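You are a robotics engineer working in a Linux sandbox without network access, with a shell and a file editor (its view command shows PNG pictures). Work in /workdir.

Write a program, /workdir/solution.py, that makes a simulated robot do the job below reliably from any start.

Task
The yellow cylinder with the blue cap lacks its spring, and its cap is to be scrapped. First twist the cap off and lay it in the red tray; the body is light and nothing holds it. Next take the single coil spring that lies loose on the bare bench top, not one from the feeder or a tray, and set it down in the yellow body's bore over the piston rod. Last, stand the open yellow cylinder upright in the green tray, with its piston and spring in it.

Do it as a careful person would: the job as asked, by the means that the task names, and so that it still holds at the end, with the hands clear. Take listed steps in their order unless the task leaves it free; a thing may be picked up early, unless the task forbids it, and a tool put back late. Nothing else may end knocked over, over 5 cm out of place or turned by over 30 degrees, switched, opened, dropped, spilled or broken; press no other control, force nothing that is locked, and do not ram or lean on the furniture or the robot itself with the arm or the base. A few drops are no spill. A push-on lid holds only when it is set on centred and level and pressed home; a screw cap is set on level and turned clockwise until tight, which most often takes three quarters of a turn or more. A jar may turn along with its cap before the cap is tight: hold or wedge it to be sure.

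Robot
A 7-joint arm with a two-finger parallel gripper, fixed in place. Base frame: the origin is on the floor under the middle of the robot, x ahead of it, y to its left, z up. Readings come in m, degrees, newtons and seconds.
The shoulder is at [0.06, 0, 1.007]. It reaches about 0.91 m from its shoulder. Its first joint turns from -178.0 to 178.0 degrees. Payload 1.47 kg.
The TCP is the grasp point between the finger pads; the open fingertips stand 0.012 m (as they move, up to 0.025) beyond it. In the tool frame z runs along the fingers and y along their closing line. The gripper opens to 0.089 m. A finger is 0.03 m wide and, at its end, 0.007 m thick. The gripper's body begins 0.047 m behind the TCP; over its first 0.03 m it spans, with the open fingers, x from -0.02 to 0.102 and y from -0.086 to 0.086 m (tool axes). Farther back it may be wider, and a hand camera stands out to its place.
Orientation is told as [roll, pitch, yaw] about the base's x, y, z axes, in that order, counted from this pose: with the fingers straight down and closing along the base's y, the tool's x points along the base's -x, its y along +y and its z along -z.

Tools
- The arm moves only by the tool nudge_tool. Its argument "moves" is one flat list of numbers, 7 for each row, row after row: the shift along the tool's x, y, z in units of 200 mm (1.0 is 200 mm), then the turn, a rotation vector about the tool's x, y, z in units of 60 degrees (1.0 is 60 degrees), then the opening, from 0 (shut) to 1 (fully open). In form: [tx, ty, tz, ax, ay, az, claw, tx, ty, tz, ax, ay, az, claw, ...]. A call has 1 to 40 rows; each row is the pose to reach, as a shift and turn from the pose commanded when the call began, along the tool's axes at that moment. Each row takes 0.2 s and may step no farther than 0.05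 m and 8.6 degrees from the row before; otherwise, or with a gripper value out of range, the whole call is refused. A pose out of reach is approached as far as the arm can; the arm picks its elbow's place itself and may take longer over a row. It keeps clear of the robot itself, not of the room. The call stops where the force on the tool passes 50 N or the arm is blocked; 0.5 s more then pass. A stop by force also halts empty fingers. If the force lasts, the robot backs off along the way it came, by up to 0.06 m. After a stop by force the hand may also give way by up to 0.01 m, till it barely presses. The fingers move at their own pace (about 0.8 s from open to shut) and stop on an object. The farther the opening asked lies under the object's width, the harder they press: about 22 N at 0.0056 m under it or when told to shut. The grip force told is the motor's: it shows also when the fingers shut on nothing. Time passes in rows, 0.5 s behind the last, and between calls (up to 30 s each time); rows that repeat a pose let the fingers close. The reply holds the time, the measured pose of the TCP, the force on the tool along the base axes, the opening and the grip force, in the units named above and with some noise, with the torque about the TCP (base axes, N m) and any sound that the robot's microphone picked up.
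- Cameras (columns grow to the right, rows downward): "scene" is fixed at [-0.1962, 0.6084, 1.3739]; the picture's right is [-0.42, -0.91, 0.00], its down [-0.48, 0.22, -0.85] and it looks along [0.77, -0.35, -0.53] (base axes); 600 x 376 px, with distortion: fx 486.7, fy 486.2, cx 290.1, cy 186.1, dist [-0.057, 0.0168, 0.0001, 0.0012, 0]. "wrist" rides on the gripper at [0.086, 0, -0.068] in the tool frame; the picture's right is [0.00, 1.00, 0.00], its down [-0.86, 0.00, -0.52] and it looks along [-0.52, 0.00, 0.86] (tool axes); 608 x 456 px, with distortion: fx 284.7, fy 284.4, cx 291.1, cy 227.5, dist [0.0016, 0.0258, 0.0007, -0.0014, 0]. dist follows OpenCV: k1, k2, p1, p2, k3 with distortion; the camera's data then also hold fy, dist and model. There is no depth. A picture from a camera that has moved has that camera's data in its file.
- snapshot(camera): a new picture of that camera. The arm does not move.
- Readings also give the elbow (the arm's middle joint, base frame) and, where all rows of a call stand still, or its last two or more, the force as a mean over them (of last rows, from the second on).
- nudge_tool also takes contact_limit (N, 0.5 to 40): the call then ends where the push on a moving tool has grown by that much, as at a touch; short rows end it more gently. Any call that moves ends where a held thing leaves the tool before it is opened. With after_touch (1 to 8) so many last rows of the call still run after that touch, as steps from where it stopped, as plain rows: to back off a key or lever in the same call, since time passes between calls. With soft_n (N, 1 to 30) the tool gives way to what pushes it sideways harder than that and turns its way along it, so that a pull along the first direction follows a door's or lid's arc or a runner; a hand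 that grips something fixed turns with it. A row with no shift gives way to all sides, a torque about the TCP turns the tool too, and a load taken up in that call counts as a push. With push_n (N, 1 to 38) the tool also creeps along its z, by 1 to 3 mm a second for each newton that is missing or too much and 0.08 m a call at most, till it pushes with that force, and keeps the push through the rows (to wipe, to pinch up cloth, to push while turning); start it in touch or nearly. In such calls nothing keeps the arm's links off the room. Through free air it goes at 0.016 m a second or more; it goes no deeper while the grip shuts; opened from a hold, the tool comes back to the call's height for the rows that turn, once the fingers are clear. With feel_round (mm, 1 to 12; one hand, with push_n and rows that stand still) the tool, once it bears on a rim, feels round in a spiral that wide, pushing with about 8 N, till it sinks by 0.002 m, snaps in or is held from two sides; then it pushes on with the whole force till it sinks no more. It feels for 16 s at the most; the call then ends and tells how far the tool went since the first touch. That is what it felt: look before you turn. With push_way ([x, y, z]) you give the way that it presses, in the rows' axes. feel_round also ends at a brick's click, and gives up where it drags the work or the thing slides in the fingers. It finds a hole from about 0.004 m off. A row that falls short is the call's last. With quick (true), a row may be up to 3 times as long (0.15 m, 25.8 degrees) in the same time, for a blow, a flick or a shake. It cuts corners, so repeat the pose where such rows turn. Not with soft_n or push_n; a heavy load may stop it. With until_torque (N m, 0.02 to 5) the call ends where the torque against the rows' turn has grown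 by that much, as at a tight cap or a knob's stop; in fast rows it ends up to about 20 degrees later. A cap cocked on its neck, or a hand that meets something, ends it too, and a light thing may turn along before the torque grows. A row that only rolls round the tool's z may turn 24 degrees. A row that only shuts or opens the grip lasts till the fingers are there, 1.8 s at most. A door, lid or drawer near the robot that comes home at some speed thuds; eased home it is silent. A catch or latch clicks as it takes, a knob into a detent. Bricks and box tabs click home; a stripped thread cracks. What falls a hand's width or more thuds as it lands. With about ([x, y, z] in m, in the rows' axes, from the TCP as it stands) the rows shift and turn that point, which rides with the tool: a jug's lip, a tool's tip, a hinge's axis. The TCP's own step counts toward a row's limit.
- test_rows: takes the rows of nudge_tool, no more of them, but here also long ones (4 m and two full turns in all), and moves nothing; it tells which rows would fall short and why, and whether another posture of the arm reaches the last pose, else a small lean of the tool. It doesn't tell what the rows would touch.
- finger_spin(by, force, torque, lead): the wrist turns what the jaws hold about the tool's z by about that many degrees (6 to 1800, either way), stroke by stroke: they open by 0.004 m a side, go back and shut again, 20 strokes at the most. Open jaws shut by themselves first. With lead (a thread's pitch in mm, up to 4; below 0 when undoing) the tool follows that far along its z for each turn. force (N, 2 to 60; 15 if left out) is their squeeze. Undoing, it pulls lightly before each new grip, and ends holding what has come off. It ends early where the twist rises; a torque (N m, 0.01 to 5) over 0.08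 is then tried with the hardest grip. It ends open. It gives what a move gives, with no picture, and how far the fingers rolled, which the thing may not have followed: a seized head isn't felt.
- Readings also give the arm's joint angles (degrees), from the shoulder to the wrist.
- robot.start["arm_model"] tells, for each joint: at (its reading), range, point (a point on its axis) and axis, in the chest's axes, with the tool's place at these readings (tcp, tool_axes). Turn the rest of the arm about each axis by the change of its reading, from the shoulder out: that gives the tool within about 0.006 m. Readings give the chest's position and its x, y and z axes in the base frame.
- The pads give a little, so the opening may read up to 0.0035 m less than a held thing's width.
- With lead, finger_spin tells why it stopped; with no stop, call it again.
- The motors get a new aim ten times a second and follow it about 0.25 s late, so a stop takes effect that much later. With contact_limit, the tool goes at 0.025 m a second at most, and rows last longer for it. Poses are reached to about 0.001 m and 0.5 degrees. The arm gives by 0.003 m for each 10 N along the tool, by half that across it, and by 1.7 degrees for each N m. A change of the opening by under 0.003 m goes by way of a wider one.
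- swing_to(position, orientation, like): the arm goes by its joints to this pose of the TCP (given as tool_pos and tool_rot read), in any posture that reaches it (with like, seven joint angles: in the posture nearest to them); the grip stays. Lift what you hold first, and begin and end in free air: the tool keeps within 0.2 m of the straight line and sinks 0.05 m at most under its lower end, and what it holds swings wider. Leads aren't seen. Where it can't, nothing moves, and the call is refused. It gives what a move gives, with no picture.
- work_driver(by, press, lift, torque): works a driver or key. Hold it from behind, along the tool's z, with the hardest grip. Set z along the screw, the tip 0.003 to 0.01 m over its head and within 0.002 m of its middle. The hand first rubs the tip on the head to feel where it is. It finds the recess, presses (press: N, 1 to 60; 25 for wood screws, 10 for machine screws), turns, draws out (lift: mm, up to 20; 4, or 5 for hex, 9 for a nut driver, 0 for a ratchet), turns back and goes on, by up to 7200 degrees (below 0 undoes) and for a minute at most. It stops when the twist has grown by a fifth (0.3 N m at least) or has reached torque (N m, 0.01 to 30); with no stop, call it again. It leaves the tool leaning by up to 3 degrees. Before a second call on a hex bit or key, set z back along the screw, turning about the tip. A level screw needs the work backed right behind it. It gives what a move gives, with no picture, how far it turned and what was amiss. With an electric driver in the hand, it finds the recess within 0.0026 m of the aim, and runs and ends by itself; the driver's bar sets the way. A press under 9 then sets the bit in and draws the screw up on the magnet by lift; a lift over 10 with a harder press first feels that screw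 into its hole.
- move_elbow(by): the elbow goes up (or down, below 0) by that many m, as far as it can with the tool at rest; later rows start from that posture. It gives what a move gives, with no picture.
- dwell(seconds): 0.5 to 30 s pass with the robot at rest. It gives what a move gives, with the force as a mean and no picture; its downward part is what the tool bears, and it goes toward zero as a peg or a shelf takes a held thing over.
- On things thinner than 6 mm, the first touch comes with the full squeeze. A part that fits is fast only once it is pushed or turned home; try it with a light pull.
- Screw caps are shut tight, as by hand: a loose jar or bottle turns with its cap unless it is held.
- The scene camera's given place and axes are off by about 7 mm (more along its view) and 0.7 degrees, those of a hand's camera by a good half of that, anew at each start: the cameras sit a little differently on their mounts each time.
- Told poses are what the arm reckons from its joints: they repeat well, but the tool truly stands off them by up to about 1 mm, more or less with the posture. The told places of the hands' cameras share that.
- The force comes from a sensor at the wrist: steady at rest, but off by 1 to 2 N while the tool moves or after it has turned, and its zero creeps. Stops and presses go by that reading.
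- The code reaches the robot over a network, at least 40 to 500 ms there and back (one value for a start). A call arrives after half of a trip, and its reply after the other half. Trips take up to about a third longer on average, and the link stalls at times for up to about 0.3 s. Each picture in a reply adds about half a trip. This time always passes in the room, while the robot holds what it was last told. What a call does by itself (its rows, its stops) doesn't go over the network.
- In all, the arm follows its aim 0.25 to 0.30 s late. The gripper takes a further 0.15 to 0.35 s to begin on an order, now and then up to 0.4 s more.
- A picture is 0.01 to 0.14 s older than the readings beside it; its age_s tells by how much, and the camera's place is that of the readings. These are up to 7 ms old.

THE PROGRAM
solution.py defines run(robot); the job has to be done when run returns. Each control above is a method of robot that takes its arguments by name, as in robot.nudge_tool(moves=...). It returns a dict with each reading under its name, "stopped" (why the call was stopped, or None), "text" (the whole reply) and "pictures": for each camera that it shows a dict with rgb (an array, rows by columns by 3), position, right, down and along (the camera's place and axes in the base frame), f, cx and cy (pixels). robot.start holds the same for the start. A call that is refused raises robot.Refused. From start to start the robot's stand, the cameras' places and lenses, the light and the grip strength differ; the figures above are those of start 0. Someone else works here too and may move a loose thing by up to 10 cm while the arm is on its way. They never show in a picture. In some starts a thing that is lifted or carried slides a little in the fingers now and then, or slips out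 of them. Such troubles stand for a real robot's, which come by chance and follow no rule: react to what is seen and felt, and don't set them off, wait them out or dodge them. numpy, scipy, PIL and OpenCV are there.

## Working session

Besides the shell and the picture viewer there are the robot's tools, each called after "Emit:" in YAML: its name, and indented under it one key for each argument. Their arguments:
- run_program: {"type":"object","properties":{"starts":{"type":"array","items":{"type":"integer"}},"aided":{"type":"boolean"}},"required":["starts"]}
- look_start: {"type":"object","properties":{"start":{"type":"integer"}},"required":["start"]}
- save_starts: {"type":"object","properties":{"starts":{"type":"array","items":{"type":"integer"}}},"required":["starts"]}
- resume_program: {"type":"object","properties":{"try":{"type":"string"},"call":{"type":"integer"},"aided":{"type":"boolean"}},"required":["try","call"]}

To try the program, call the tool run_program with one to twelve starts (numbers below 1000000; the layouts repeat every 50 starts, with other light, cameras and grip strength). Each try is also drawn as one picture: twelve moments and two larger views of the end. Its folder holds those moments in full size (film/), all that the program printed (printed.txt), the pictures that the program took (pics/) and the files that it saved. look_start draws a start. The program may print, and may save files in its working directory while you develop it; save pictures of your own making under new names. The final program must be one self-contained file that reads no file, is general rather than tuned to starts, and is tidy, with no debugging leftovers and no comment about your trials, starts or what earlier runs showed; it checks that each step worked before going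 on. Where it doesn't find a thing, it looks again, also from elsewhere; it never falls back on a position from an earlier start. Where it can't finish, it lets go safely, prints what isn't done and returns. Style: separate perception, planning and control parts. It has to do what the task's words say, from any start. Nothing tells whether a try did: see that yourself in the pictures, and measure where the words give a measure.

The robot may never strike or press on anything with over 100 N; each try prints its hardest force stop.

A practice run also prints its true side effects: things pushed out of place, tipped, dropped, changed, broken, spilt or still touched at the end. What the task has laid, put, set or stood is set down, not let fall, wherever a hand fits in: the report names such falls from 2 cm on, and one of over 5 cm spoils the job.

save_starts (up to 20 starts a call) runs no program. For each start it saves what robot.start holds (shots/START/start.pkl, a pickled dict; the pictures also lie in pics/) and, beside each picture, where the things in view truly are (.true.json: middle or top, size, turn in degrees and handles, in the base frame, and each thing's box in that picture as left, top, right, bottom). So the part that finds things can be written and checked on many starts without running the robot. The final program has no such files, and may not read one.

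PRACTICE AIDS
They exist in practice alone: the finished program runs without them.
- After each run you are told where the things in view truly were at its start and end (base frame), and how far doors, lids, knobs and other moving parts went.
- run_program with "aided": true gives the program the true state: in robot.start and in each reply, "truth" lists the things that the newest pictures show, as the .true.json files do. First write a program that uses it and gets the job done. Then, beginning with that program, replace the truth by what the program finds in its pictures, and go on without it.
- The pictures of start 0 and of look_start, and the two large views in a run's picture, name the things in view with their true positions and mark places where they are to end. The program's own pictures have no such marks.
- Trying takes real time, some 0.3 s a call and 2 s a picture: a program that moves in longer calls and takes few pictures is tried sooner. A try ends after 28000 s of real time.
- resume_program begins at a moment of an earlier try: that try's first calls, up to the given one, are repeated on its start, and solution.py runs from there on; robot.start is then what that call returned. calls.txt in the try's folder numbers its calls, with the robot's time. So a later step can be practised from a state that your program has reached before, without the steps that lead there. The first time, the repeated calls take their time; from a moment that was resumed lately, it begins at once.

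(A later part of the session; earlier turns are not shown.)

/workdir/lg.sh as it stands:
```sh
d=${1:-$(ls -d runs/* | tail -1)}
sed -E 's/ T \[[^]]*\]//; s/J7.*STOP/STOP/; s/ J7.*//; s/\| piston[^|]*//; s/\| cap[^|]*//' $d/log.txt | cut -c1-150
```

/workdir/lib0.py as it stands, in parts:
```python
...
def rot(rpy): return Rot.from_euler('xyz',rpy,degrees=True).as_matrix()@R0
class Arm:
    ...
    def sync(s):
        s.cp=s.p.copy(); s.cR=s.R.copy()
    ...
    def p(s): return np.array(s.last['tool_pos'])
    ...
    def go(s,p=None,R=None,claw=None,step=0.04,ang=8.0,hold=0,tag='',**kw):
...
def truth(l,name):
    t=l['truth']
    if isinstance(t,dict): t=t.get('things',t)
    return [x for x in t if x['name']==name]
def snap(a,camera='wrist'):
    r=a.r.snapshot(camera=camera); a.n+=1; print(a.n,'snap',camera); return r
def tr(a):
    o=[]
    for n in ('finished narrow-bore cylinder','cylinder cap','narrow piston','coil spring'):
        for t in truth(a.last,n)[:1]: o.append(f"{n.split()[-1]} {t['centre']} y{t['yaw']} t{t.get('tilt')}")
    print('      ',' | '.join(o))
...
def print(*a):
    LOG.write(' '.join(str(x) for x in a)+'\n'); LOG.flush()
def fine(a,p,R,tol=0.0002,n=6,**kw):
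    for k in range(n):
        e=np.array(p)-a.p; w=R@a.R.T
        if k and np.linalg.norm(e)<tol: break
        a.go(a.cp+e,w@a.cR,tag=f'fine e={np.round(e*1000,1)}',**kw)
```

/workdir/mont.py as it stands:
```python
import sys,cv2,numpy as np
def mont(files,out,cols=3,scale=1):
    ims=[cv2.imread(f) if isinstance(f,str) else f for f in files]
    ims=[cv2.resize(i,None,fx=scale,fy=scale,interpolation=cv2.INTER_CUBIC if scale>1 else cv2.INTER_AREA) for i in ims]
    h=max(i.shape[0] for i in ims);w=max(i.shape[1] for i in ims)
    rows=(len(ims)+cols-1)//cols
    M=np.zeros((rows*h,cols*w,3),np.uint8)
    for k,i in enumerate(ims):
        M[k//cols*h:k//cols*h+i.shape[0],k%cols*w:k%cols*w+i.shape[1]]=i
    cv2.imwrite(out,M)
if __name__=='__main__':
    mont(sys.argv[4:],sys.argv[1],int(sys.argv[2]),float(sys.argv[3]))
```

View /workdir/v/a.png

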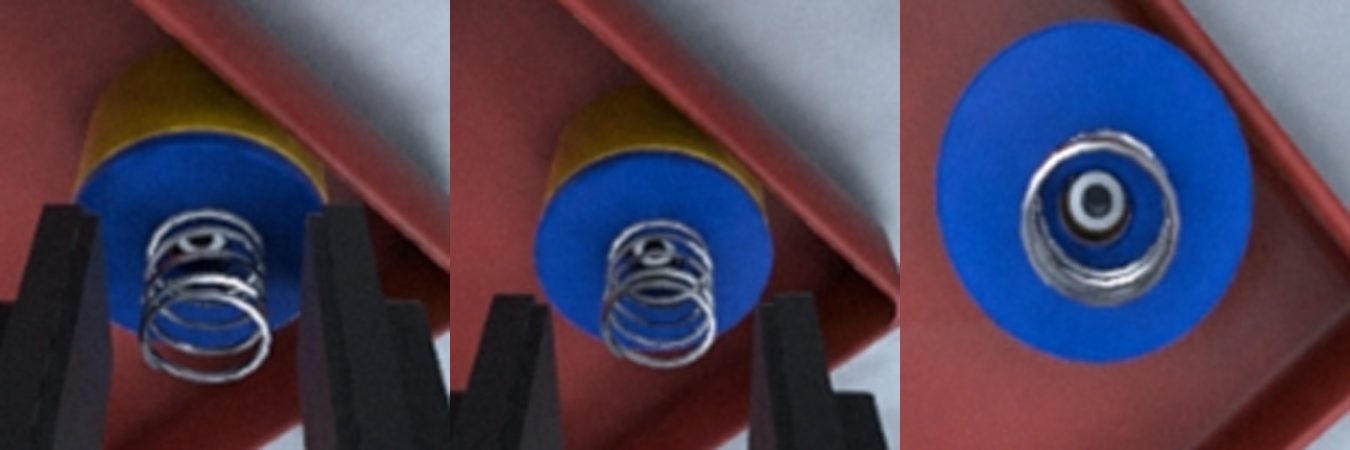

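```bash
cd /workdir; cat > exp4.py <<'E'
def T(a,n): return np.array(truth(a.last,n)[0]['centre'])
def Y(a,n): return truth(a.last,n)[0]['yaw']
def loose_spring(a):
    return min((np.array(t['centre']) for t in truth(a.last,'coil spring')),key=lambda c:np.linalg.norm(c[:2]))
B='finished narrow-bore cylinder'; C='cylinder cap'
def run(robot):
    a=Arm(robot)
    R=rot([0,0,0])
    c=T(a,B)
    a.go([c[0],c[1],0.90],rot([0,0,-60]),claw=0.2); snap(a); c=T(a,B)
    for turn in (45,20,20,20,20,20,20,20,20):
        c=T(a,C)
        a.go([c[0],c[1],0.855],rot([0,0,-turn]),claw=0.2,hold=3)
        a.go([c[0],c[1],0.835],step=0.002,contact_limit=3); top=a.p[2]
        a.go(push_n=25,hold=4)
        a.go(R=rot([0,0,0]),push_n=25,ang=4)
        a.go(a.p+[0,0,0.035],step=0.005); a.sync()
        c=T(a,C)
        fine(a,[c[0],c[1],0.86],R,n=2); a.go(claw=0.55,hold=1)
        fine(a,[c[0],c[1],top-0.0048],R,n=1)
        a.go(claw=0.35,hold=3); z=a.p[2]; w=a.last['width']
        a.go(a.cp+[0,0,0.008],step=0.003)
        print('## rel',(Y(a,C)-Y(a,B))%360,'top',top,'grip z',z,w,'body',T(a,B),'cap',T(a,C))
        if T(a,B)[2]<0.804 and T(a,C)[2]>0.818: break
        a.go(a.cp+[0,0,-0.008],step=0.003); a.go(claw=0.55,hold=2); a.go(a.cp+[0,0,0.02])
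    a.go(a.cp+[0,0,0.017],step=0.005)
    red=c+[-0.106,0.106,0]
    a.go([red[0],red[1],0.865]); a.go([red[0],red[1],0.83]); a.go([red[0],red[1],0.81],step=0.002,contact_limit=2)
    a.go(claw=0.6,hold=2); a.go([red[0],red[1],0.88]); snap(a)
    sp=loose_spring(a); a.go([sp[0],sp[1],0.87],claw=0.33); snap(a)
    sp=loose_spring(a); a.go([sp[0],sp[1],0.85]);
    fine(a,[sp[0],sp[1],0.8265],R,n=1)
    a.go(claw=0.15,hold=3); tr(a)
    a.go(a.cp+[0,0,0.03],step=0.01); tr(a)
    for off in ([0,0.001],[0,-0.0015],[0,0.002],[0.001,0],[-0.002,0],[0,0.003],[0,0]):
        c=T(a,B); s=loose_spring(a)-a.p
        fine(a,[c[0]+off[0]-s[0],c[1]+off[1]-s[1],0.855],R,n=1)
        a.go(a.cp+[0,0,-0.018],step=0.001,contact_limit=2)
        print('## off',off,'body0',c,'tool',a.p,a.last['force'],a.last['width'],'body',T(a,B),'spring',loose_spring(a))
        if off!=[0,0]: a.go(a.cp+[0,0,0.015],step=0.004)
    a.go(claw=0.3,hold=3); tr(a); snap(a)
    a.go(a.cp+[0,0,0.02],step=0.004); tr(a); snap(a)
    a.go(a.cp+[0.07,0,0.0]); print('## end',truth(a.last,'coil spring')[0]); snap(a)
E
cat lib0.py exp4.py > solution.py
```

```text
(no output)
```

Emit:
run_program:
  starts: [0]
  aided: true

```text
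start 0: the program ran to its end; ended at 140 s after 94 calls; force stops 0; side effects: none; picture: runs/014_start0/film.png
truly, at the start (base frame, m): finished narrow-bore cylinder middle [0.417, 0.446, 0.802], turned -45.0 degrees; coil spring middle [0.445, 0.361, 0.798], turned -45.0 degrees; yellow finished cylinder bore top [0.417, 0.446, 0.793], turned -75.0 degrees; good tray top [0.558, 0.304, 0.793], turned -45.0 degrees; cylinder cap middle [0.417, 0.446, 0.814], turned -45.0 degrees; parts tray middle [0.558, 0.304, 0.802], turned -45.0 degrees; narrow piston middle [0.417, 0.446, 0.804], turned -75.0 degrees; parts tray middle [0.311, 0.552, 0.802], turned -45.0 degrees
truly, at the end (base frame, m): finished narrow-bore cylinder middle [0.418, 0.449, 0.802], turned -37.0 degrees; coil spring middle [0.416, 0.45, 0.818], turned -30.0 degrees; yellow finished cylinder bore top [0.418, 0.449, 0.793], turned -67.0 degrees; good tray top [0.558, 0.304, 0.793], turned -45.0 degrees; narrow piston middle [0.418, 0.449, 0.804], turned -67.0 degrees; parts tray middle [0.558, 0.304, 0.802], turned -45.0 degrees; parts tray middle [0.311, 0.552, 0.802], turned -45.0 degrees; cylinder cap middle [0.311, 0.557, 0.799], turned 61.0 degrees; fallen cylinder cap middle [0.514, 0.782, 0.795], turned -25.0 degrees; reset button middle [0.842, 0.275, 0.84], slid to -0.0 (shut 0.0, open 0.004); spring shuttle middle [0.72, 0.772, 0.81], slid to 0.0 (shut 0.0, open 0.069); coil spring middle [0.691, 0.801, 0.819], turned -45.0 degrees
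truly, parts that move: cap feed button slides from 0 (shut) to 4 (open) mm: -0 at the start, -0 to -0 on the way, -0 at the end; belt switch turns from -50 (shut) to 50 (open) degrees: 0 at the start, 0 to 0 on the way, 0 at the end; spring feed button slides from 0 (shut) to 4 (open) mm: -0 at the start, -0 to -0 on the way, -0 at the end; air valve turns from 0 (shut) to 90 (open) degrees: 90 at the start, 90 to 90 on the way, 90 at the end; test button slides from 0 (shut) to 4 (open) mm: -0 at the start, -0 to -0 on the way, -0 at the end; spring shuttle slides from 0 (shut) to 69 (open) mm: 0 at the start, 0 to 0 on the way, 0 at the end; reset button slides from 0 (shut) to 4 (open) mm: -0 at the start, -0 to -0 on the way, -0 at the end; main switch turns from 0 (shut) to 90 (open) degrees: 90 at the start, 90 to 90 on the way, 90 at the end
```

```bash
cd /workdir; grep '##' $(ls -d runs/* | tail -1)/log.txt; python3 - <<'E'
import cv2,glob
from mont import mont
d=sorted(glob.glob('runs/*'))[-1]
f=sorted(glob.glob(d+'/pics/*wrist.png'))[-3:]
mont([cv2.imread(x)[y:y+150,215:365] for x,y in zip(f,(200,170,40))],'v/a.png',3,3)
E
```

```text
## rel 41.0 top 0.8441 grip z 0.8398 0.04 body [0.417 0.443 0.811] cap [0.417 0.443 0.823]
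## rel 60.0 top 0.8441 grip z 0.8387 0.0395 body [0.416 0.443 0.811] cap [0.416 0.443 0.823]
## rel 79.0 top 0.8442 grip z 0.8398 0.0395 body [0.417 0.443 0.81 ] cap [0.417 0.443 0.822]
## rel 98.0 top 0.8442 grip z 0.8393 0.04 body [0.418 0.449 0.802] cap [0.418 0.449 0.822]
## off [0, 0.001] body0 [0.418 0.449 0.802] tool [0.4178 0.4494 0.8488] [0.0, -0.2, 0.6] 0.0173 body [0.418 0.449 0.802] spring [0.419 0.45  0.82 ]
## off [0, -0.0015] body0 [0.418 0.449 0.802] tool [0.4173 0.4473 0.849 ] [-0.1, -0.1, 1.0] 0.0173 body [0.418 0.449 0.802] spring [0.418 0.448 0.82 ]
## off [0, 0.002] body0 [0.418 0.449 0.802] tool [0.4174 0.4514 0.849 ] [-0.2, 0.0, 1.0] 0.0173 body [0.418 0.449 0.802] spring [0.418 0.451 0.821]
## off [0.001, 0] body0 [0.418 0.449 0.802] tool [0.4187 0.4492 0.849 ] [0.1, 0.0, 0.6] 0.0173 body [0.418 0.449 0.802] spring [0.42  0.449 0.82 ]
## off [-0.002, 0] body0 [0.418 0.449 0.802] tool [0.4153 0.4492 0.8488] [-0.2, 0.1, 0.4] 0.0173 body [0.418 0.449 0.802] spring [0.416 0.449 0.82 ]
## off [0, 0.003] body0 [0.418 0.449 0.802] tool [0.4175 0.4525 0.8528] [0.0, 0.0, 0.8] 0.0173 body [0.418 0.449 0.802] spring [0.418 0.452 0.824]
## off [0, 0] body0 [0.418 0.449 0.802] tool [0.4175 0.4488 0.8492] [0.2, 0.2, 0.5] 0.0173 body [0.418 0.449 0.802] spring [0.418 0.449 0.821]
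## end {'name': 'coil spring', 'centre': [0.416, 0.45, 0.818], 'size': [0.017, 0.017, 0.017], 'yaw': -30.0, 'tilt': 20, 'foot_top_z': [0.806, 0.829]}
```

View /workdir/v/a.png

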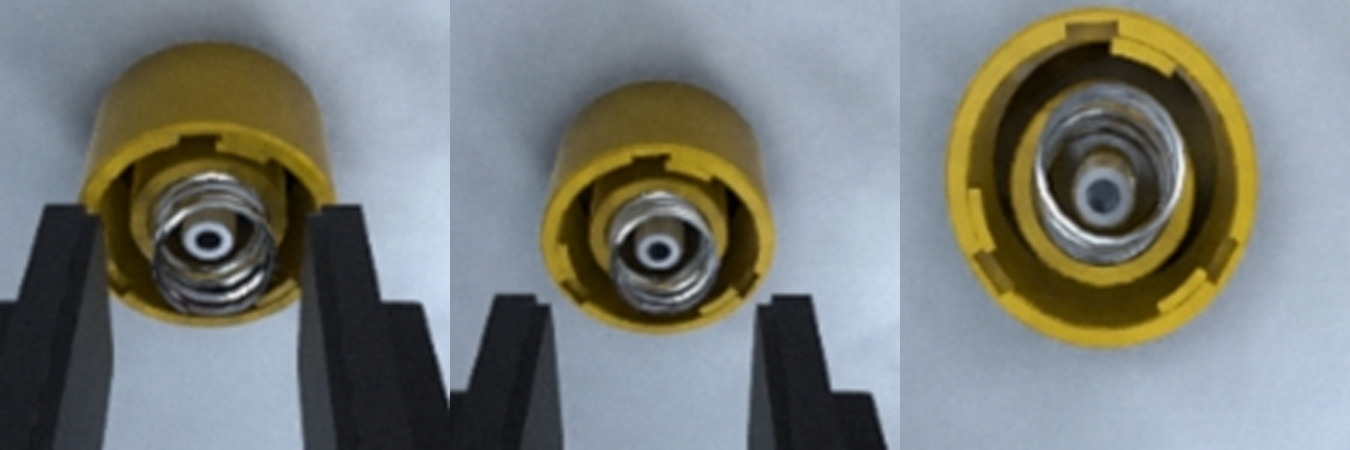

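```bash
cd /workdir; cat > exp5.py <<'E'
def T(a,n): return np.array(truth(a.last,n)[0]['centre'])
def Y(a,n): return truth(a.last,n)[0]['yaw']
def LS(a): return min(truth(a.last,'coil spring'),key=lambda t:np.linalg.norm(t['centre'][:2]))
def loose_spring(a): return np.array(LS(a)['centre'])
B='finished narrow-bore cylinder'; C='cylinder cap'
def run(robot):
    a=Arm(robot)
    R=rot([0,0,0])
    c=T(a,B)
    a.go([c[0],c[1],0.90],rot([0,0,-130]),claw=0.2); snap(a); c=T(a,B)
    a.go([c[0],c[1],0.855])
    a.go([c[0],c[1],0.835],step=0.002,contact_limit=3); top=a.p[2]
    a.go(push_n=25,hold=4)
    a.go(R=rot([0,0,0]),push_n=25,ang=6)
    a.go(a.p+[0,0,0.035],step=0.005); a.sync()
    c=T(a,C)
    fine(a,[c[0],c[1],0.86],R,n=2); a.go(claw=0.55,hold=1)
    fine(a,[c[0],c[1],top-0.0048],R,n=1)
    a.go(claw=0.35,hold=3); z=a.p[2]; w=a.last['width']
    a.go(a.cp+[0,0,0.008],step=0.003)
    print('## rel',(Y(a,C)-Y(a,B))%360,'top',top,'grip z',z,w,'body',T(a,B),'cap',T(a,C))
    if not(T(a,B)[2]<0.804 and T(a,C)[2]>0.818): return
    a.go(a.cp+[0,0,0.017],step=0.005)
    red=c+[-0.106,0.106,0]
    a.go([red[0],red[1],0.865]); a.go([red[0],red[1],0.83]); a.go([red[0],red[1],0.81],step=0.002,contact_limit=2)
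    a.go(claw=0.6,hold=2); a.go([red[0],red[1],0.88]); snap(a)
    sp=loose_spring(a); a.go([sp[0],sp[1],0.87],claw=0.33); snap(a)
    sp=loose_spring(a); a.go([sp[0],sp[1],0.85]);
    fine(a,[sp[0],sp[1],0.8265],R,n=1)
    a.go(claw=0.1,hold=3); sz=a.p[2]-0.79
    a.go(a.cp+[0,0,0.03],step=0.01); snap(a)
    s=loose_spring(a)-a.p; s[2]=-sz; s=a.R.T@s
    al=10
    offs=([0,0.001],[0,-0.0015],[0,0.002],[0.001,0.001],[-0.001,-0.001],[0.0015,0],[-0.0015,0],[0,0])
    for k,off in enumerate(offs):
        u=np.array([1.,0,0])*(1 if k%2 else -1)
        c=T(a,B)
        Rt=Rot.from_rotvec(np.cross([0,0,1],u)*al,degrees=True).as_matrix()@R
        q=np.array([c[0]+off[0],c[1]+off[1],0.818])-0.0012*u
        fine(a,q-Rt@s,Rt,n=1); c0=T(a,B)
        a.go(a.cp+[0,0,-0.010],step=0.001,contact_limit=2); z1=(a.p+a.R@s)[2]
        st=bool(a.last['stopped'])
        a.go(a.cp+0.003*u+[0,0,0.0003],step=0.0007); c1=T(a,B); f1=a.last['force']
        a.go(a.cp+0.0015*u+[0,0,-0.004],step=0.0007,contact_limit=3); z2=(a.p+a.R@s)[2]; st2=bool(a.last['stopped'])
        q=a.cp+a.cR@s
        a.go(q-R@s,R,ang=2.5); f3=a.last['force']
        a.go(a.cp+[0,0,-0.010],step=0.001,contact_limit=2)
        print('## off',off,u[0],'z1 %.4f'%z1,st,'drag',np.round((c1-c0)*1000),f1,'z2 %.4f'%z2,st2,f3,'tool',a.p,a.last['width'],'body',T(a,B),'spring',loose_spring(a),LS(a)['tilt'])
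        if off!=[0,0]: a.go(a.cp+[0,0,0.017],step=0.004)
    a.go(claw=0.3,hold=3); tr(a); snap(a)
    a.go(a.cp+[0,0,0.02],step=0.004); tr(a); snap(a)
    a.go(a.cp+[0.07,0,0.0]); print('## end',LS(a)); snap(a)
E
cat lib0.py exp5.py > solution.py
```

```text
(no output)
```

Emit:
run_program:
  starts: [0]
  aided: true

```text
start 0: the program ran to its end; ended at 149 s after 88 calls; force stops 0; side effects: none; picture: runs/015_start0/film.png
truly, at the start (base frame, m): finished narrow-bore cylinder middle [0.417, 0.446, 0.802], turned -45.0 degrees; coil spring middle [0.445, 0.361, 0.798], turned -45.0 degrees; yellow finished cylinder bore top [0.417, 0.446, 0.793], turned -75.0 degrees; good tray top [0.558, 0.304, 0.793], turned -45.0 degrees; cylinder cap middle [0.417, 0.446, 0.814], turned -45.0 degrees; parts tray middle [0.558, 0.304, 0.802], turned -45.0 degrees; narrow piston middle [0.417, 0.446, 0.804], turned -75.0 degrees; parts tray middle [0.311, 0.552, 0.802], turned -45.0 degrees
truly, at the end (base frame, m): finished narrow-bore cylinder middle [0.419, 0.434, 0.802], turned -37.0 degrees; coil spring middle [0.439, 0.279, 0.798], turned -62.0 degrees; yellow finished cylinder bore top [0.419, 0.434, 0.793], turned -67.0 degrees; good tray top [0.558, 0.304, 0.793], turned -45.0 degrees; cylinder cap middle [0.419, 0.434, 0.815], turned 76.0 degrees; narrow piston middle [0.419, 0.434, 0.804], turned -66.0 degrees; parts tray middle [0.558, 0.304, 0.802], turned -45.0 degrees; parts tray middle [0.285, 0.581, 0.802], turned -45.0 degrees; spring feed button middle [0.768, 0.349, 0.84], slid to -0.0 (shut 0.0, open 0.004); fallen cylinder cap middle [0.514, 0.782, 0.795], turned -25.0 degrees; test button middle [0.805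, 0.312, 0.84], slid to -0.0 (shut 0.0, open 0.004); spring shuttle middle [0.72, 0.772, 0.81], slid to 0.0 (shut 0.0, open 0.069); coil spring middle [0.691, 0.801, 0.819], turned -45.0 degrees; reset button middle [0.842, 0.275, 0.84], slid to -0.0 (shut 0.0, open 0.004)
truly, parts that move: cap feed button slides from 0 (shut) to 4 (open) mm: -0 at the start, -0 to -0 on the way, -0 at the end; belt switch turns from -50 (shut) to 50 (open) degrees: 0 at the start, 0 to 0 on the way, 0 at the end; spring feed button slides from 0 (shut) to 4 (open) mm: -0 at the start, -0 to -0 on the way, -0 at the end; air valve turns from 0 (shut) to 90 (open) degrees: 90 at the start, 90 to 90 on the way, 90 at the end; test button slides from 0 (shut) to 4 (open) mm: -0 at the start, -0 to -0 on the way, -0 at the end; spring shuttle slides from 0 (shut) to 69 (open) mm: 0 at the start, 0 to 0 on the way, 0 at the end; reset button slides from 0 (shut) to 4 (open) mm: -0 at the start, -0 to -0 on the way, -0 at the end; main switch turns from 0 (shut) to 90 (open) degrees: 90 at the start, 90 to 90 on the way, 90 at the end
```

```bash
cd /workdir; grep '##' $(ls -d runs/* | tail -1)/log.txt; python3 - <<'E'
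import cv2,glob
from mont import mont
d=sorted(glob.glob('runs/*'))[-1]
f=sorted(glob.glob(d+'/pics/*wrist.png'))[-3:]
mont([cv2.imread(x)[y:y+150,215:365] for x,y in zip(f,(200,170,40))],'v/a.png',3,3)
E
```

```text
## rel 119.0 top 0.8439 grip z 0.839 0.0395 body [0.419 0.45  0.802] cap [0.418 0.45  0.822]
## off [0, 0.001] -1.0 z1 0.8078 False drag [0. 0. 0.] [0.1, 0.1, -0.3] z2 0.8043 False [-0.3, 0.3, 0.0] tool [0.42   0.4832 0.8363] 0.0075 body [0.418 0.45  0.802] spring [0.439 0.279 0.798] 0
## off [0, -0.0015] 1.0 z1 0.8077 False drag [0. 0. 0.] [-0.3, 0.1, 0.5] z2 0.8072 True [0.0, 0.0, -0.2] tool [0.4246 0.4798 0.843 ] 0.008 body [0.419 0.448 0.802] spring [0.439 0.279 0.798] 0
## off [0, 0.002] -1.0 z1 0.8080 False drag [0. 0. 0.] [0.3, 0.0, 0.0] z2 0.8043 False [-0.4, 0.0, -0.2] tool [0.4206 0.4812 0.8363] 0.008 body [0.419 0.448 0.802] spring [0.439 0.279 0.798] 0
## off [0.001, 0.001] 1.0 z1 0.8077 False drag [0. 0. 0.] [0.2, -0.1, 0.0] z2 0.8042 False [0.0, 0.5, 0.1] tool [0.4282 0.4803 0.8362] 0.008 body [0.419 0.448 0.803] spring [0.439 0.279 0.798] 0
## off [-0.001, -0.001] -1.0 z1 0.8087 False drag [0. 0. 0.] [-0.3, 0.0, 0.1] z2 0.8040 False [-0.1, -0.4, 0.3] tool [0.4194 0.478  0.8364] 0.008 body [0.419 0.446 0.802] spring [0.439 0.279 0.798] 0
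## off [0.0015, 0] 1.0 z1 0.8083 False drag [0. 0. 0.] [0.0, 0.1, 0.1] z2 0.8047 False [0.1, 0.3, -0.3] tool [0.4283 0.4774 0.836 ] 0.008 body [0.419 0.445 0.803] spring [0.439 0.279 0.798] 0
## off [-0.0015, 0] -1.0 z1 0.8075 False drag [0. 0. 0.] [0.1, 0.0, -0.2] z2 0.8036 False [-0.1, 0.2, 0.4] tool [0.4191 0.4764 0.8364] 0.008 body [0.419 0.444 0.802] spring [0.439 0.279 0.798] 0
## off [0, 0] 1.0 z1 0.8073 False drag [0. 0. 0.] [0.2, -0.1, 0.1] z2 0.8037 False [0.3, -0.2, -0.1] tool [0.4268 0.4755 0.8364] 0.008 body [0.419 0.442 0.803] spring [0.439 0.279 0.798] 0
## end {'name': 'coil spring', 'centre': [0.439, 0.279, 0.798], 'size': [0.017, 0.017, 0.017], 'yaw': -62.0, 'tilt': 0, 'foot_top_z': [0.79, 0.807]}
```

View /workdir/v/a.png

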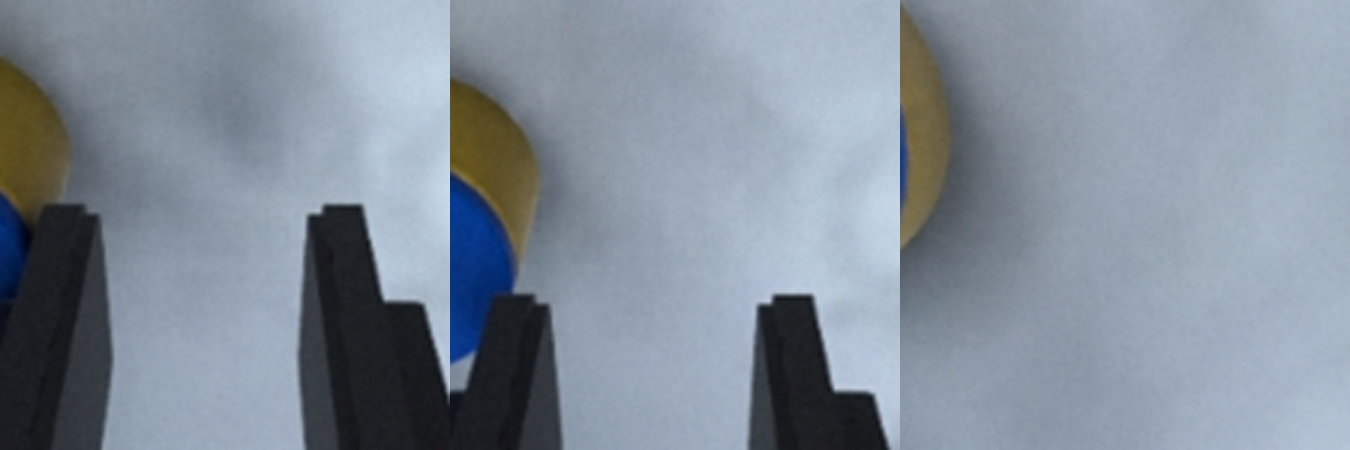

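```bash
cd /workdir; ./lg.sh | sed -E 's/ r \[[^]]*\]//' | sed -n 12,30p | cut -c1-140
```

```text
12  t 23.6 p [0.4181, 0.4501, 0.839] F [0.0, -0.3, -0.4] w 0.0395 g 17.8
13  t 24.8 p [0.4179, 0.4501, 0.8465] F [-0.2, -0.3, -0.4] w 0.0395 g 17.6
## rel 119.0 top 0.8439 grip z 0.839 0.0395 body [0.419 0.45  0.802] cap [0.418 0.45  0.822]
14  t 26.3 p [0.418, 0.4502, 0.8643] F [0.0, 0.0, -0.8] w 0.0307 g 0.1
15  t 27.0 p [0.4207, 0.4489, 0.8643] F [0.3, -0.8, -0.4] w 0.0307 g 0.1 STOP stopped in row 1: the held thing left the tool; the c
16  t 28.5 p [0.3109, 0.559, 0.8388] F [2.0, -2.6, 11.8] w 0.0315 g 1.8
17  t 29.6 p [0.3095, 0.56, 0.839] F [-0.9, -0.1, 1.3] w 0.0307 g 0.6 STOP stopped in row 3: the force on the tool changed by as m
18  t 31.4 p [0.3108, 0.5593, 0.8381] F [-0.3, 0.1, 0.2] w 0.0527 g 0.1
19  t 32.5 p [0.3138, 0.5549, 0.8799] F [-0.2, 0.3, 0.1] w 0.0527 g 0.2
20 snap wrist
21  t 34.4 p [0.4462, 0.3603, 0.8693] F [0.1, 0.5, 0.3] w 0.0288 g 0.1
22 snap wrist
23  t 35.6 p [0.4437, 0.3109, 0.8483] F [-0.2, 0.4, 0.1] w 0.0288 g 0.0
24 fine e=[ -0.7   0.1 -21.8] t 36.4 p [0.4436, 0.3107, 0.8271] F [0.2, 0.1, 0.2] w 0.0288 g 0.0
25  t 38.4 p [0.4434, 0.3106, 0.8269] F [0.1, 0.2, 0.2] w 0.008 g 0.1
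26  t 39.9 p [0.4433, 0.3102, 0.8572] F [-0.1, -0.1, 0.0] w 0.008 g 0.0
27 snap wrist
28 fine e=[-25.1 172.9  -2. ] t 42.0 p [0.4182, 0.4837, 0.8549] F [0.0, 0.4, -0.3] w 0.008 g 0.0
29  t 44.8 p [0.4184, 0.4838, 0.8451] F [0.1, -0.2, 0.4] w 0.008 g 0.1
```

```bash
cd /workdir; python3 - <<'E'
s=open('exp5.py').read()
old=s[s.index("    c=T(a,C)\n    fine(a,[c[0],c[1],0.86]"):s.index("    s=loose_spring(a)-a.p")]
new='''    for dz in (0.0045,0.005,0.0055,0.006,0.0065,0.007,0.0075,0.008,0.0055):
        c=T(a,C)
        fine(a,[c[0],c[1],0.86],R,n=2); a.go(claw=0.55,hold=1)
        fine(a,[c[0],c[1],top-dz],R,n=1)
        a.go(claw=0.3,hold=3); z=a.p[2]; w=a.last['width']
        a.go(a.cp+[0,0,0.004],step=0.003)
        print('## rel',(Y(a,C)-Y(a,B))%360,'top',top,'depth %.1f'%(1000*(top-z)),w,a.last['grip_force'],'body',T(a,B),'cap',T(a,C))
        if dz==0.0055 and 'again' in dir(): break
        if dz==0.008: again=1
        a.go(a.cp+[0,0,-0.004],step=0.003); a.go(claw=0.55,hold=2); a.go(a.cp+[0,0,0.02])
    if not(T(a,B)[2]<0.804 and T(a,C)[2]>0.816): return
    a.go(a.cp+[0,0,0.021],step=0.005)
    red=c+[-0.106,0.106,0]
    a.go([red[0],red[1],0.865])
    if a.last['width']<0.038: print('## lost cap'); return
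    a.go([red[0],red[1],0.83]); a.go([red[0],red[1],0.81],step=0.002,contact_limit=2)
    a.go(claw=0.6,hold=2); a.go([red[0],red[1],0.88]); snap(a)
    sp=loose_spring(a); a.go([sp[0],sp[1],0.87],claw=0.33); snap(a)
    for k in range(3):
        sp=loose_spring(a); a.go([sp[0],sp[1],0.85])
    fine(a,[sp[0],sp[1],0.8265],R,n=1)
    a.go(claw=0.1,hold=3); sz=a.p[2]-0.79
    a.go(a.cp+[0,0,0.03],step=0.01); snap(a)
    if a.last['width']<0.015: print('## lost spring'); return
'''
s=s.replace(old,new).replace("        if off!=[0,0]:","        if a.last['width']<0.015: return\n        if off!=[0,0]:")
open('exp5.py','w').write(s)
E
cat lib0.py exp5.py > solution.py
```

```text
(no output)
```

Emit:
run_program:
  starts: [3]
  aided: true

```text
start 3: the program ran to its end; ended at 226 s after 162 calls; force stops 0; side effects: none; picture: runs/016_start3/film.png
truly, at the start (base frame, m): finished narrow-bore cylinder middle [0.523, 0.481, 0.802], turned -45.0 degrees; coil spring middle [0.552, 0.396, 0.798], turned -45.0 degrees; yellow finished cylinder bore top [0.523, 0.481, 0.793], turned -75.0 degrees; good tray top [0.665, 0.339, 0.793], turned -45.0 degrees; cylinder cap middle [0.523, 0.481, 0.814], turned -45.0 degrees; parts tray middle [0.665, 0.339, 0.802], turned -45.0 degrees; parts tray middle [0.417, 0.587, 0.802], turned -45.0 degrees
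truly, at the end (base frame, m): finished narrow-bore cylinder middle [0.522, 0.483, 0.802], turned -40.0 degrees; coil spring middle [0.522, 0.483, 0.805], turned -61.0 degrees; yellow finished cylinder bore top [0.522, 0.483, 0.793], turned -70.0 degrees; good tray top [0.665, 0.339, 0.793], turned -45.0 degrees; narrow piston middle [0.521, 0.484, 0.804], turned -66.0 degrees; parts tray middle [0.665, 0.339, 0.802], turned -45.0 degrees; parts tray middle [0.417, 0.587, 0.802], turned -45.0 degrees; cap feed button middle [0.838, 0.421, 0.84], slid to -0.0 (shut 0.0, open 0.004); belt switch middle [0.882, 0.465, 0.849], turned to 0.0 degrees (shut -50.0, open 50.0); spring feed button middle [0.875, 0.384, 0.84], slid to -0.0 (shut 0.0, open 0.004); air valve middle [0.928, 0.42, 0.849], turned to 90.0 degrees (shut 0.0, open 90.0); test button middle [0.911, 0.347, 0.84], slid to -0.0 (shut 0.0, open 0.004); reset button middle [0.948, 0.31, 0.84], slid to -0.0 (shut 0.0, open 0.004); main switch middle [0.973, 0.375, 0.849], turned to 90.0 degrees (shut 0.0, open 90.0); spring shuttle middle [0.826, 0.807, 0.81], slid to 0.0 (shut 0.0, open 0.069); coil spring middle [0.798, 0.836, 0.819], turned -45.0 degrees
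truly, parts that move: cap feed button slides from 0 (shut) to 4 (open) mm: -0 at the start, -0 to -0 on the way, -0 at the end; belt switch turns from -50 (shut) to 50 (open) degrees: 0 at the start, 0 to 0 on the way, 0 at the end; spring feed button slides from 0 (shut) to 4 (open) mm: -0 at the start, -0 to -0 on the way, -0 at the end; air valve turns from 0 (shut) to 90 (open) degrees: 90 at the start, 90 to 90 on the way, 90 at the end; test button slides from 0 (shut) to 4 (open) mm: -0 at the start, -0 to -0 on the way, -0 at the end; spring shuttle slides from 0 (shut) to 69 (open) mm: 0 at the start, 0 to 0 on the way, 0 at the end; reset button slides from 0 (shut) to 4 (open) mm: -0 at the start, -0 to -0 on the way, -0 at the end; main switch turns from 0 (shut) to 90 (open) degrees: 90 at the start, 90 to 90 on the way, 90 at the end
```

```bash
cd /workdir; grep '##' $(ls -d runs/* | tail -1)/log.txt
```

```text
## rel 123.0 top 0.8442 depth 4.3 0.0399 28.0 body [0.523 0.481 0.802] cap [0.523 0.481 0.818]
## rel 122.0 top 0.8442 depth 4.7 0.0395 28.2 body [0.524 0.481 0.802] cap [0.524 0.48  0.818]
## rel 121.0 top 0.8442 depth 5.8 0.0395 28.0 body [0.524 0.48  0.802] cap [0.524 0.48  0.819]
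## rel 122.0 top 0.8442 depth 6.0 0.0395 28.6 body [0.523 0.479 0.802] cap [0.523 0.479 0.818]
## rel 121.0 top 0.8442 depth 6.0 0.0395 28.1 body [0.523 0.48  0.802] cap [0.524 0.48  0.819]
## rel 122.0 top 0.8442 depth 5.9 0.0395 28.1 body [0.524 0.48  0.802] cap [0.523 0.48  0.818]
## rel 121.0 top 0.8442 depth 5.9 0.0395 27.4 body [0.523 0.48  0.802] cap [0.523 0.48  0.817]
## rel 121.0 top 0.8442 depth 6.0 0.0395 28.2 body [0.524 0.481 0.802] cap [0.524 0.481 0.817]
## rel 121.0 top 0.8442 depth 5.2 0.0395 28.1 body [0.524 0.481 0.802] cap [0.524 0.481 0.819]
## off [0, 0.001] -1.0 z1 0.8115 True drag [-2.  1.  0.] [0.1, 0.3, -0.1] z2 0.8077 False [-0.3, 0.0, 0.1] tool [0.5196 0.4825 0.8401] 0.0171 body [0.52  0.482 0.802] spring [0.519 0.482 0.812] 1
## off [0, -0.0015] 1.0 z1 0.8104 True drag [ 1. -1.  0.] [0.0, 0.1, 0.1] z2 0.8075 False [0.1, -0.1, 0.4] tool [0.5231 0.4811 0.8404] 0.0171 body [0.523 0.481 0.803] spring [0.523 0.481 0.812] 1
## off [0, 0.002] -1.0 z1 0.8135 True drag [-1. -1.  0.] [0.0, -0.2, 0.0] z2 0.8135 True [-0.2, 0.4, -0.3] tool [0.5209 0.4834 0.8494] 0.0171 body [0.522 0.481 0.802] spring [0.521 0.484 0.821] 1
## off [0.001, 0.001] 1.0 z1 0.8130 True drag [2. 1. 0.] [-0.1, 0.0, -0.3] z2 0.8123 True [0.4, -0.3, 0.1] tool [0.5252 0.4825 0.8493] 0.0171 body [0.526 0.483 0.802] spring [0.525 0.483 0.82 ] 0
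## off [-0.001, -0.001] -1.0 z1 0.8076 False drag [-4. -1.  0.] [0.0, 0.0, -0.1] z2 0.8057 True [0.2, 0.2, 0.1] tool [0.5223 0.4826 0.8402] 0.0171 body [0.522 0.483 0.802] spring [0.522 0.483 0.811] 0
## off [0.0015, 0] 1.0 z1 0.8134 True drag [-1.  0.  0.] [0.0, 0.0, 0.4] z2 0.8132 True [-0.1, -0.5, 0.1] tool [0.526  0.4832 0.8493] 0.0171 body [0.521 0.483 0.802] spring [0.526 0.483 0.82 ] 0
## off [-0.0015, 0] -1.0 z1 0.8137 True drag [-1.  0.  0.] [0.2, 0.1, 0.2] z2 0.8135 True [0.0, -0.2, -0.2] tool [0.518  0.4838 0.8494] 0.0171 body [0.519 0.483 0.802] spring [0.518 0.484 0.82 ] 0
## off [0, 0] 1.0 z1 0.8126 True drag [1. 0. 0.] [-0.3, -0.3, 0.1] z2 0.8085 False [0.2, 0.0, 0.0] tool [0.5227 0.4836 0.8406] 0.0171 body [0.522 0.483 0.802] spring [0.522 0.484 0.812] 1
## end {'name': 'coil spring', 'centre': [0.522, 0.483, 0.805], 'size': [0.017, 0.017, 0.017], 'yaw': -61.0, 'tilt': 0, 'foot_top_z': [0.797, 0.814]}
```

```bash
cd /workdir; ./lg.sh | sed -E 's/ r \[[^]]*\]//' | grep -B4 '## rel' | sed -n '25,48p' | cut -c1-120;  ./lg.sh | sed -n 2,7p
```

```text
46  t 61.5 p [0.5223, 0.4797, 0.8603] F [-0.2, -0.2, -0.3] w 0.0486 g 0.0
47 fine e=[  0.7   0.3 -22.6] t 62.5 p [0.5229, 0.4798, 0.8366] F [-0.9, -0.4, -0.2] w 0.0486 g 0.1
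48  t 64.5 p [0.5231, 0.4797, 0.8382] F [-0.3, -0.2, 1.3] w 0.0395 g 28.0
49  t 65.5 p [0.5239, 0.4796, 0.8418] F [-0.5, 0.2, -0.3] w 0.0395 g 28.1
## rel 121.0 top 0.8442 depth 6.0 0.0395 28.1 body [0.523 0.48  0.802] cap [0.524 0.48  0.819]
--
55  t 71.8 p [0.5237, 0.48, 0.8595] F [-0.4, -0.3, -0.3] w 0.0486 g 0.1
56 fine e=[  0.3   0.  -22.3] t 72.7 p [0.5239, 0.4804, 0.837] F [-0.4, -0.1, -0.1] w 0.0486 g 0.1
57  t 74.7 p [0.5238, 0.4802, 0.8383] F [-0.5, 0.2, 2.1] w 0.0395 g 27.8
58  t 75.8 p [0.5234, 0.4799, 0.841] F [-0.5, -0.1, -0.3] w 0.0395 g 28.1
## rel 122.0 top 0.8442 depth 5.9 0.0395 28.1 body [0.524 0.48  0.802] cap [0.523 0.48  0.818]
--
64  t 82.1 p [0.5237, 0.4795, 0.8602] F [-0.3, -0.2, -0.3] w 0.0486 g 0.0
65 fine e=[  0.3   0.5 -23.5] t 83.7 p [0.5248, 0.4805, 0.8378] F [-0.3, -0.3, -0.4] w 0.0486 g 0.0
66  t 86.6 p [0.524, 0.4802, 0.8383] F [0.3, 0.1, 1.9] w 0.0395 g 28.0
67  t 87.6 p [0.5239, 0.4802, 0.84] F [-0.6, 0.0, -0.3] w 0.0395 g 27.4
## rel 121.0 top 0.8442 depth 5.9 0.0395 27.4 body [0.523 0.48  0.802] cap [0.523 0.48  0.817]
--
73  t 94.0 p [0.5226, 0.4796, 0.8593] F [-0.5, -0.1, -0.6] w 0.0486 g 0.1
74 fine e=[  0.4   0.4 -23.1] t 95.6 p [0.5244, 0.4807, 0.8382] F [-0.3, -0.3, -0.4] w 0.0486 g 0.1
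75  t 98.4 p [0.5239, 0.4809, 0.8382] F [-0.7, -0.5, 3.3] w 0.0395 g 28.4
76  t 99.4 p [0.5236, 0.4805, 0.8401] F [-0.4, 0.1, -0.5] w 0.0395 g 28.2
## rel 121.0 top 0.8442 depth 6.0 0.0395 28.2 body [0.524 0.481 0.802] cap [0.524 0.481 0.817]
--
2 snap wrist
3  t 5.3 p [0.5236, 0.4812, 0.8554] r [-0.1, -0.2, -130.1] F [0.6, 0.2, -0.1] w 0.0178 g 0.1
4  t 7.8 p [0.5229, 0.4812, 0.8442] r [-0.1, -0.2, -130.1] F [-0.2, -0.1, 0.9] w 0.0178 g 0.1 STOP stopped in row 9: the force on the tool changed by 
5  t 9.4 p [0.5253, 0.4831, 0.8434] r [-0.1, 0.7, -130.1] F [-5.0, -4.5, 24.0] w 0.0185 g 1.1
6  t 14.4 p [0.5277, 0.4853, 0.8442] r [0.6, -0.3, -0.1] F [-1.3, -0.6, 24.8] w 0.0185 g 1.5
7  t 16.6 p [0.5233, 0.4819, 0.8565] r [-0.5, 0.4, 0.0] F [-0.3, -0.4, -0.1] w 0.0178 g 0.2
```

```bash
cd /workdir
python3 - <<'E'
import pickle,numpy as np
J=[];D=[]
for s in range(50):
    d=pickle.load(open(f'shots/{s}/start.pkl','rb')); J.append(d['joint angles']); w=d['pictures']['wrist']; D.append([w['cx'],w['cy'],w['fy'],*w['dist'][:4]])
J=np.array(J);print(J.min(0),J.max(0)); D=np.array(D); print(D.min(0),D.max(0))
E
cat > exp6.py <<'E'
import json
def T(a,n): return np.array(truth(a.last,n)[0]['centre'])
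def LS(a): return min(truth(a.last,'coil spring'),key=lambda t:np.linalg.norm(t['centre'][:2]))
def loose_spring(a): return np.array(LS(a)['centre'])
B='finished narrow-bore cylinder'; C='cylinder cap'
DATA=[]
def shot(a,tag,cam='wrist'):
    r=a.r.snapshot(camera=cam); a.last['truth']=r['truth']
    DATA.append(dict(tag=tag,pic=r['pictures'][cam],truth=r['truth'],pos=a.p,R=a.R,width=a.last['width']))
def view(a,q,yaw,h,beta,side=0,claw=None):
    R=rot([0,0,yaw]); cam=np.array(q)+[0,0,h]+R[:,0]*h*np.tan(np.radians(beta))+R[:,1]*side
    a.go(cam-R@[0.086,0,-0.068],R,claw=claw)
def run(robot):
    try: job(robot)
    finally: pickle.dump(DATA,open('data.pkl','wb'))
def job(robot):
    a=Arm(robot); R=rot([0,0,0])
    c=T(a,B); top=np.array([c[0],c[1],0.819])
    view(a,top,0,0.28,15); shot(a,'over')
    c=T(a,B); top=np.array([c[0],c[1],0.819])
    for yaw,h,b,sd in ((20,0.2,15,0),(20,0.125,25,0),(-30,0.13,5,0.03),(-80,0.2,30,-0.05),(-130,0.2,5,0.05),(-130,0.125,25,0)):
        view(a,top,yaw,h,b,sd,claw=0.2); shot(a,'cal')
    c=T(a,B); a.go([c[0],c[1],0.86]); shot(a,'hover'); c=T(a,B); a.go([c[0],c[1],0.855])
    a.go([c[0],c[1],0.835],step=0.002,contact_limit=3); top=a.p[2]
    a.go(push_n=25,hold=4)
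    a.go(R=rot([0,0,0]),push_n=25,ang=6)
    a.go(a.p+[0,0,0.035],step=0.005); a.sync(); c=T(a,C)
    fine(a,[c[0],c[1],0.86],R,n=2); a.go(claw=0.55,hold=1); shot(a,'twisted')
    fine(a,[c[0],c[1],top-0.006],R,n=1)
    a.go(claw=0.3,hold=3); print('## depth',top-a.p[2],a.last['width'],a.last['grip_force']); shot(a,'capgrip')
    a.go(a.cp+[0,0,0.012],step=0.003); shot(a,'caplift')
    red=c+[-0.106,0.106,0]
    a.go([red[0],red[1],0.857]); shot(a,'overred')
    print('## cap',a.last['width'],a.last['stopped'],truth(a.last,C),a.p)
    if a.last['width']<0.038: print('## lost cap'); a.go(a.cp+[0,0,0.1]); shot(a,'lostcap'); return
    red=min((np.array(t['centre']) for t in truth(a.last,'parts tray')),key=lambda p:np.linalg.norm(p-red))
    a.go([red[0],red[1],0.857]); a.go([red[0],red[1],0.81],step=0.003,contact_limit=2)
    a.go(claw=0.6,hold=2); a.go([red[0],red[1],0.88]); shot(a,'capdone')
    view(a,[c[0],c[1],0.79],0,0.25,15,claw=0.33); shot(a,'springfar'); sp=loose_spring(a)
    view(a,sp,0,0.14,20); shot(a,'spring'); sp=loose_spring(a)
    for k in range(3):
        sp=loose_spring(a); a.go([sp[0],sp[1],0.85])
    shot(a,'springhover')
    fine(a,[sp[0],sp[1],0.8265],R,n=1); shot(a,'springbetween')
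    a.go(claw=0.1,hold=3); sz=a.p[2]-0.79
    a.go(a.cp+[0,0,0.03],step=0.01); shot(a,'springlift')
    c=T(a,B); a.go([c[0]+0.04,c[1],a.cp[2]]); shot(a,'springnear')
    print('## spring',a.last['width'],a.last['stopped'],LS(a),a.p)
    if a.last['width']<0.015: print('## lost spring'); a.go(a.cp+[0,0,0.1]); shot(a,'lostspring'); return
    s=loose_spring(a)-a.p; s[2]=-sz; s=a.R.T@s
    u=np.array([1.,0,0]); back=0.0018
    for k in range(4):
        c=T(a,B)
        Rt=Rot.from_rotvec(np.cross([0,0,1],u)*10,degrees=True).as_matrix()@R
        q=np.array([c[0],c[1],0.820])-back*u
        a.go(q-Rt@s,Rt); fine(a,q-Rt@s,Rt,n=1)
        if k==0: shot(a,'lean')
        a.go(a.cp+[0,0,-0.012],step=0.001,contact_limit=2); z1=(a.p+a.R@s)[2]
        a.go(a.cp+0.003*u+[0,0,0.0003],step=0.0007)
        a.go(a.cp+0.0015*u+[0,0,-0.004],step=0.0007,contact_limit=3); z2=(a.p+a.R@s)[2]
        q=a.cp+a.cR@s
        a.go(q-R@s,R,ang=2.5)
        a.go(a.cp+[0,0,-0.010],step=0.001,contact_limit=2)
        print('## z1 %.4f z2 %.4f'%(z1,z2),a.p,a.last['width'],LS(a))
        if a.p[2]<0.843: break
        a.go(a.cp+[0,0,0.008])
    a.go(claw=0.3,hold=3)
    a.go(a.cp+[0,0,0.02],step=0.004); c=T(a,B)
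    view(a,c,0,0.125,20,claw=0.6); shot(a,'seated')
    c=T(a,B); a.go([c[0],c[1],0.86]); c=T(a,B); a.go([c[0],c[1],0.86]); shot(a,'bodyhover')
    a.go([c[0],c[1],0.82],step=0.01); a.go(claw=0.3,hold=3); a.go(a.cp+[0,0,0.033],step=0.01); shot(a,'bodylift')
    g=c+[0.141,-0.141,0]; a.go([g[0],g[1],a.cp[2]]); shot(a,'overgreen')
    print('## body',a.last['width'],a.last['stopped'],truth(a.last,B),a.p)
    if a.last['width']<0.038: print('## lost body'); a.go(a.cp+[0,0,0.1]); shot(a,'lostbody'); return
    g=min((np.array(t['centre']) for t in truth(a.last,'parts tray')),key=lambda p:np.linalg.norm(p-g))
    a.go([g[0],g[1],a.cp[2]]); a.go([g[0],g[1],0.815],step=0.003,contact_limit=2); a.go(claw=0.6,hold=2); a.go(a.cp+[0,0,0.05],step=0.01)
    view(a,g,0,0.15,15); shot(a,'done')
E
cat lib0.py exp6.py > solution.py
```

```text
[-106.1  -52.4  -62.9   91.2  -37.1   69.3 -161. ] [ 91.9   6.5  73.2 127.3  48.6  98.4 142.7]
[ 2.911e+02  2.275e+02  2.844e+02  1.600e-03  2.580e-02  7.000e-04
 -1.400e-03] [ 2.911e+02  2.275e+02  2.844e+02  1.600e-03  2.580e-02  7.000e-04
 -1.400e-03]
```

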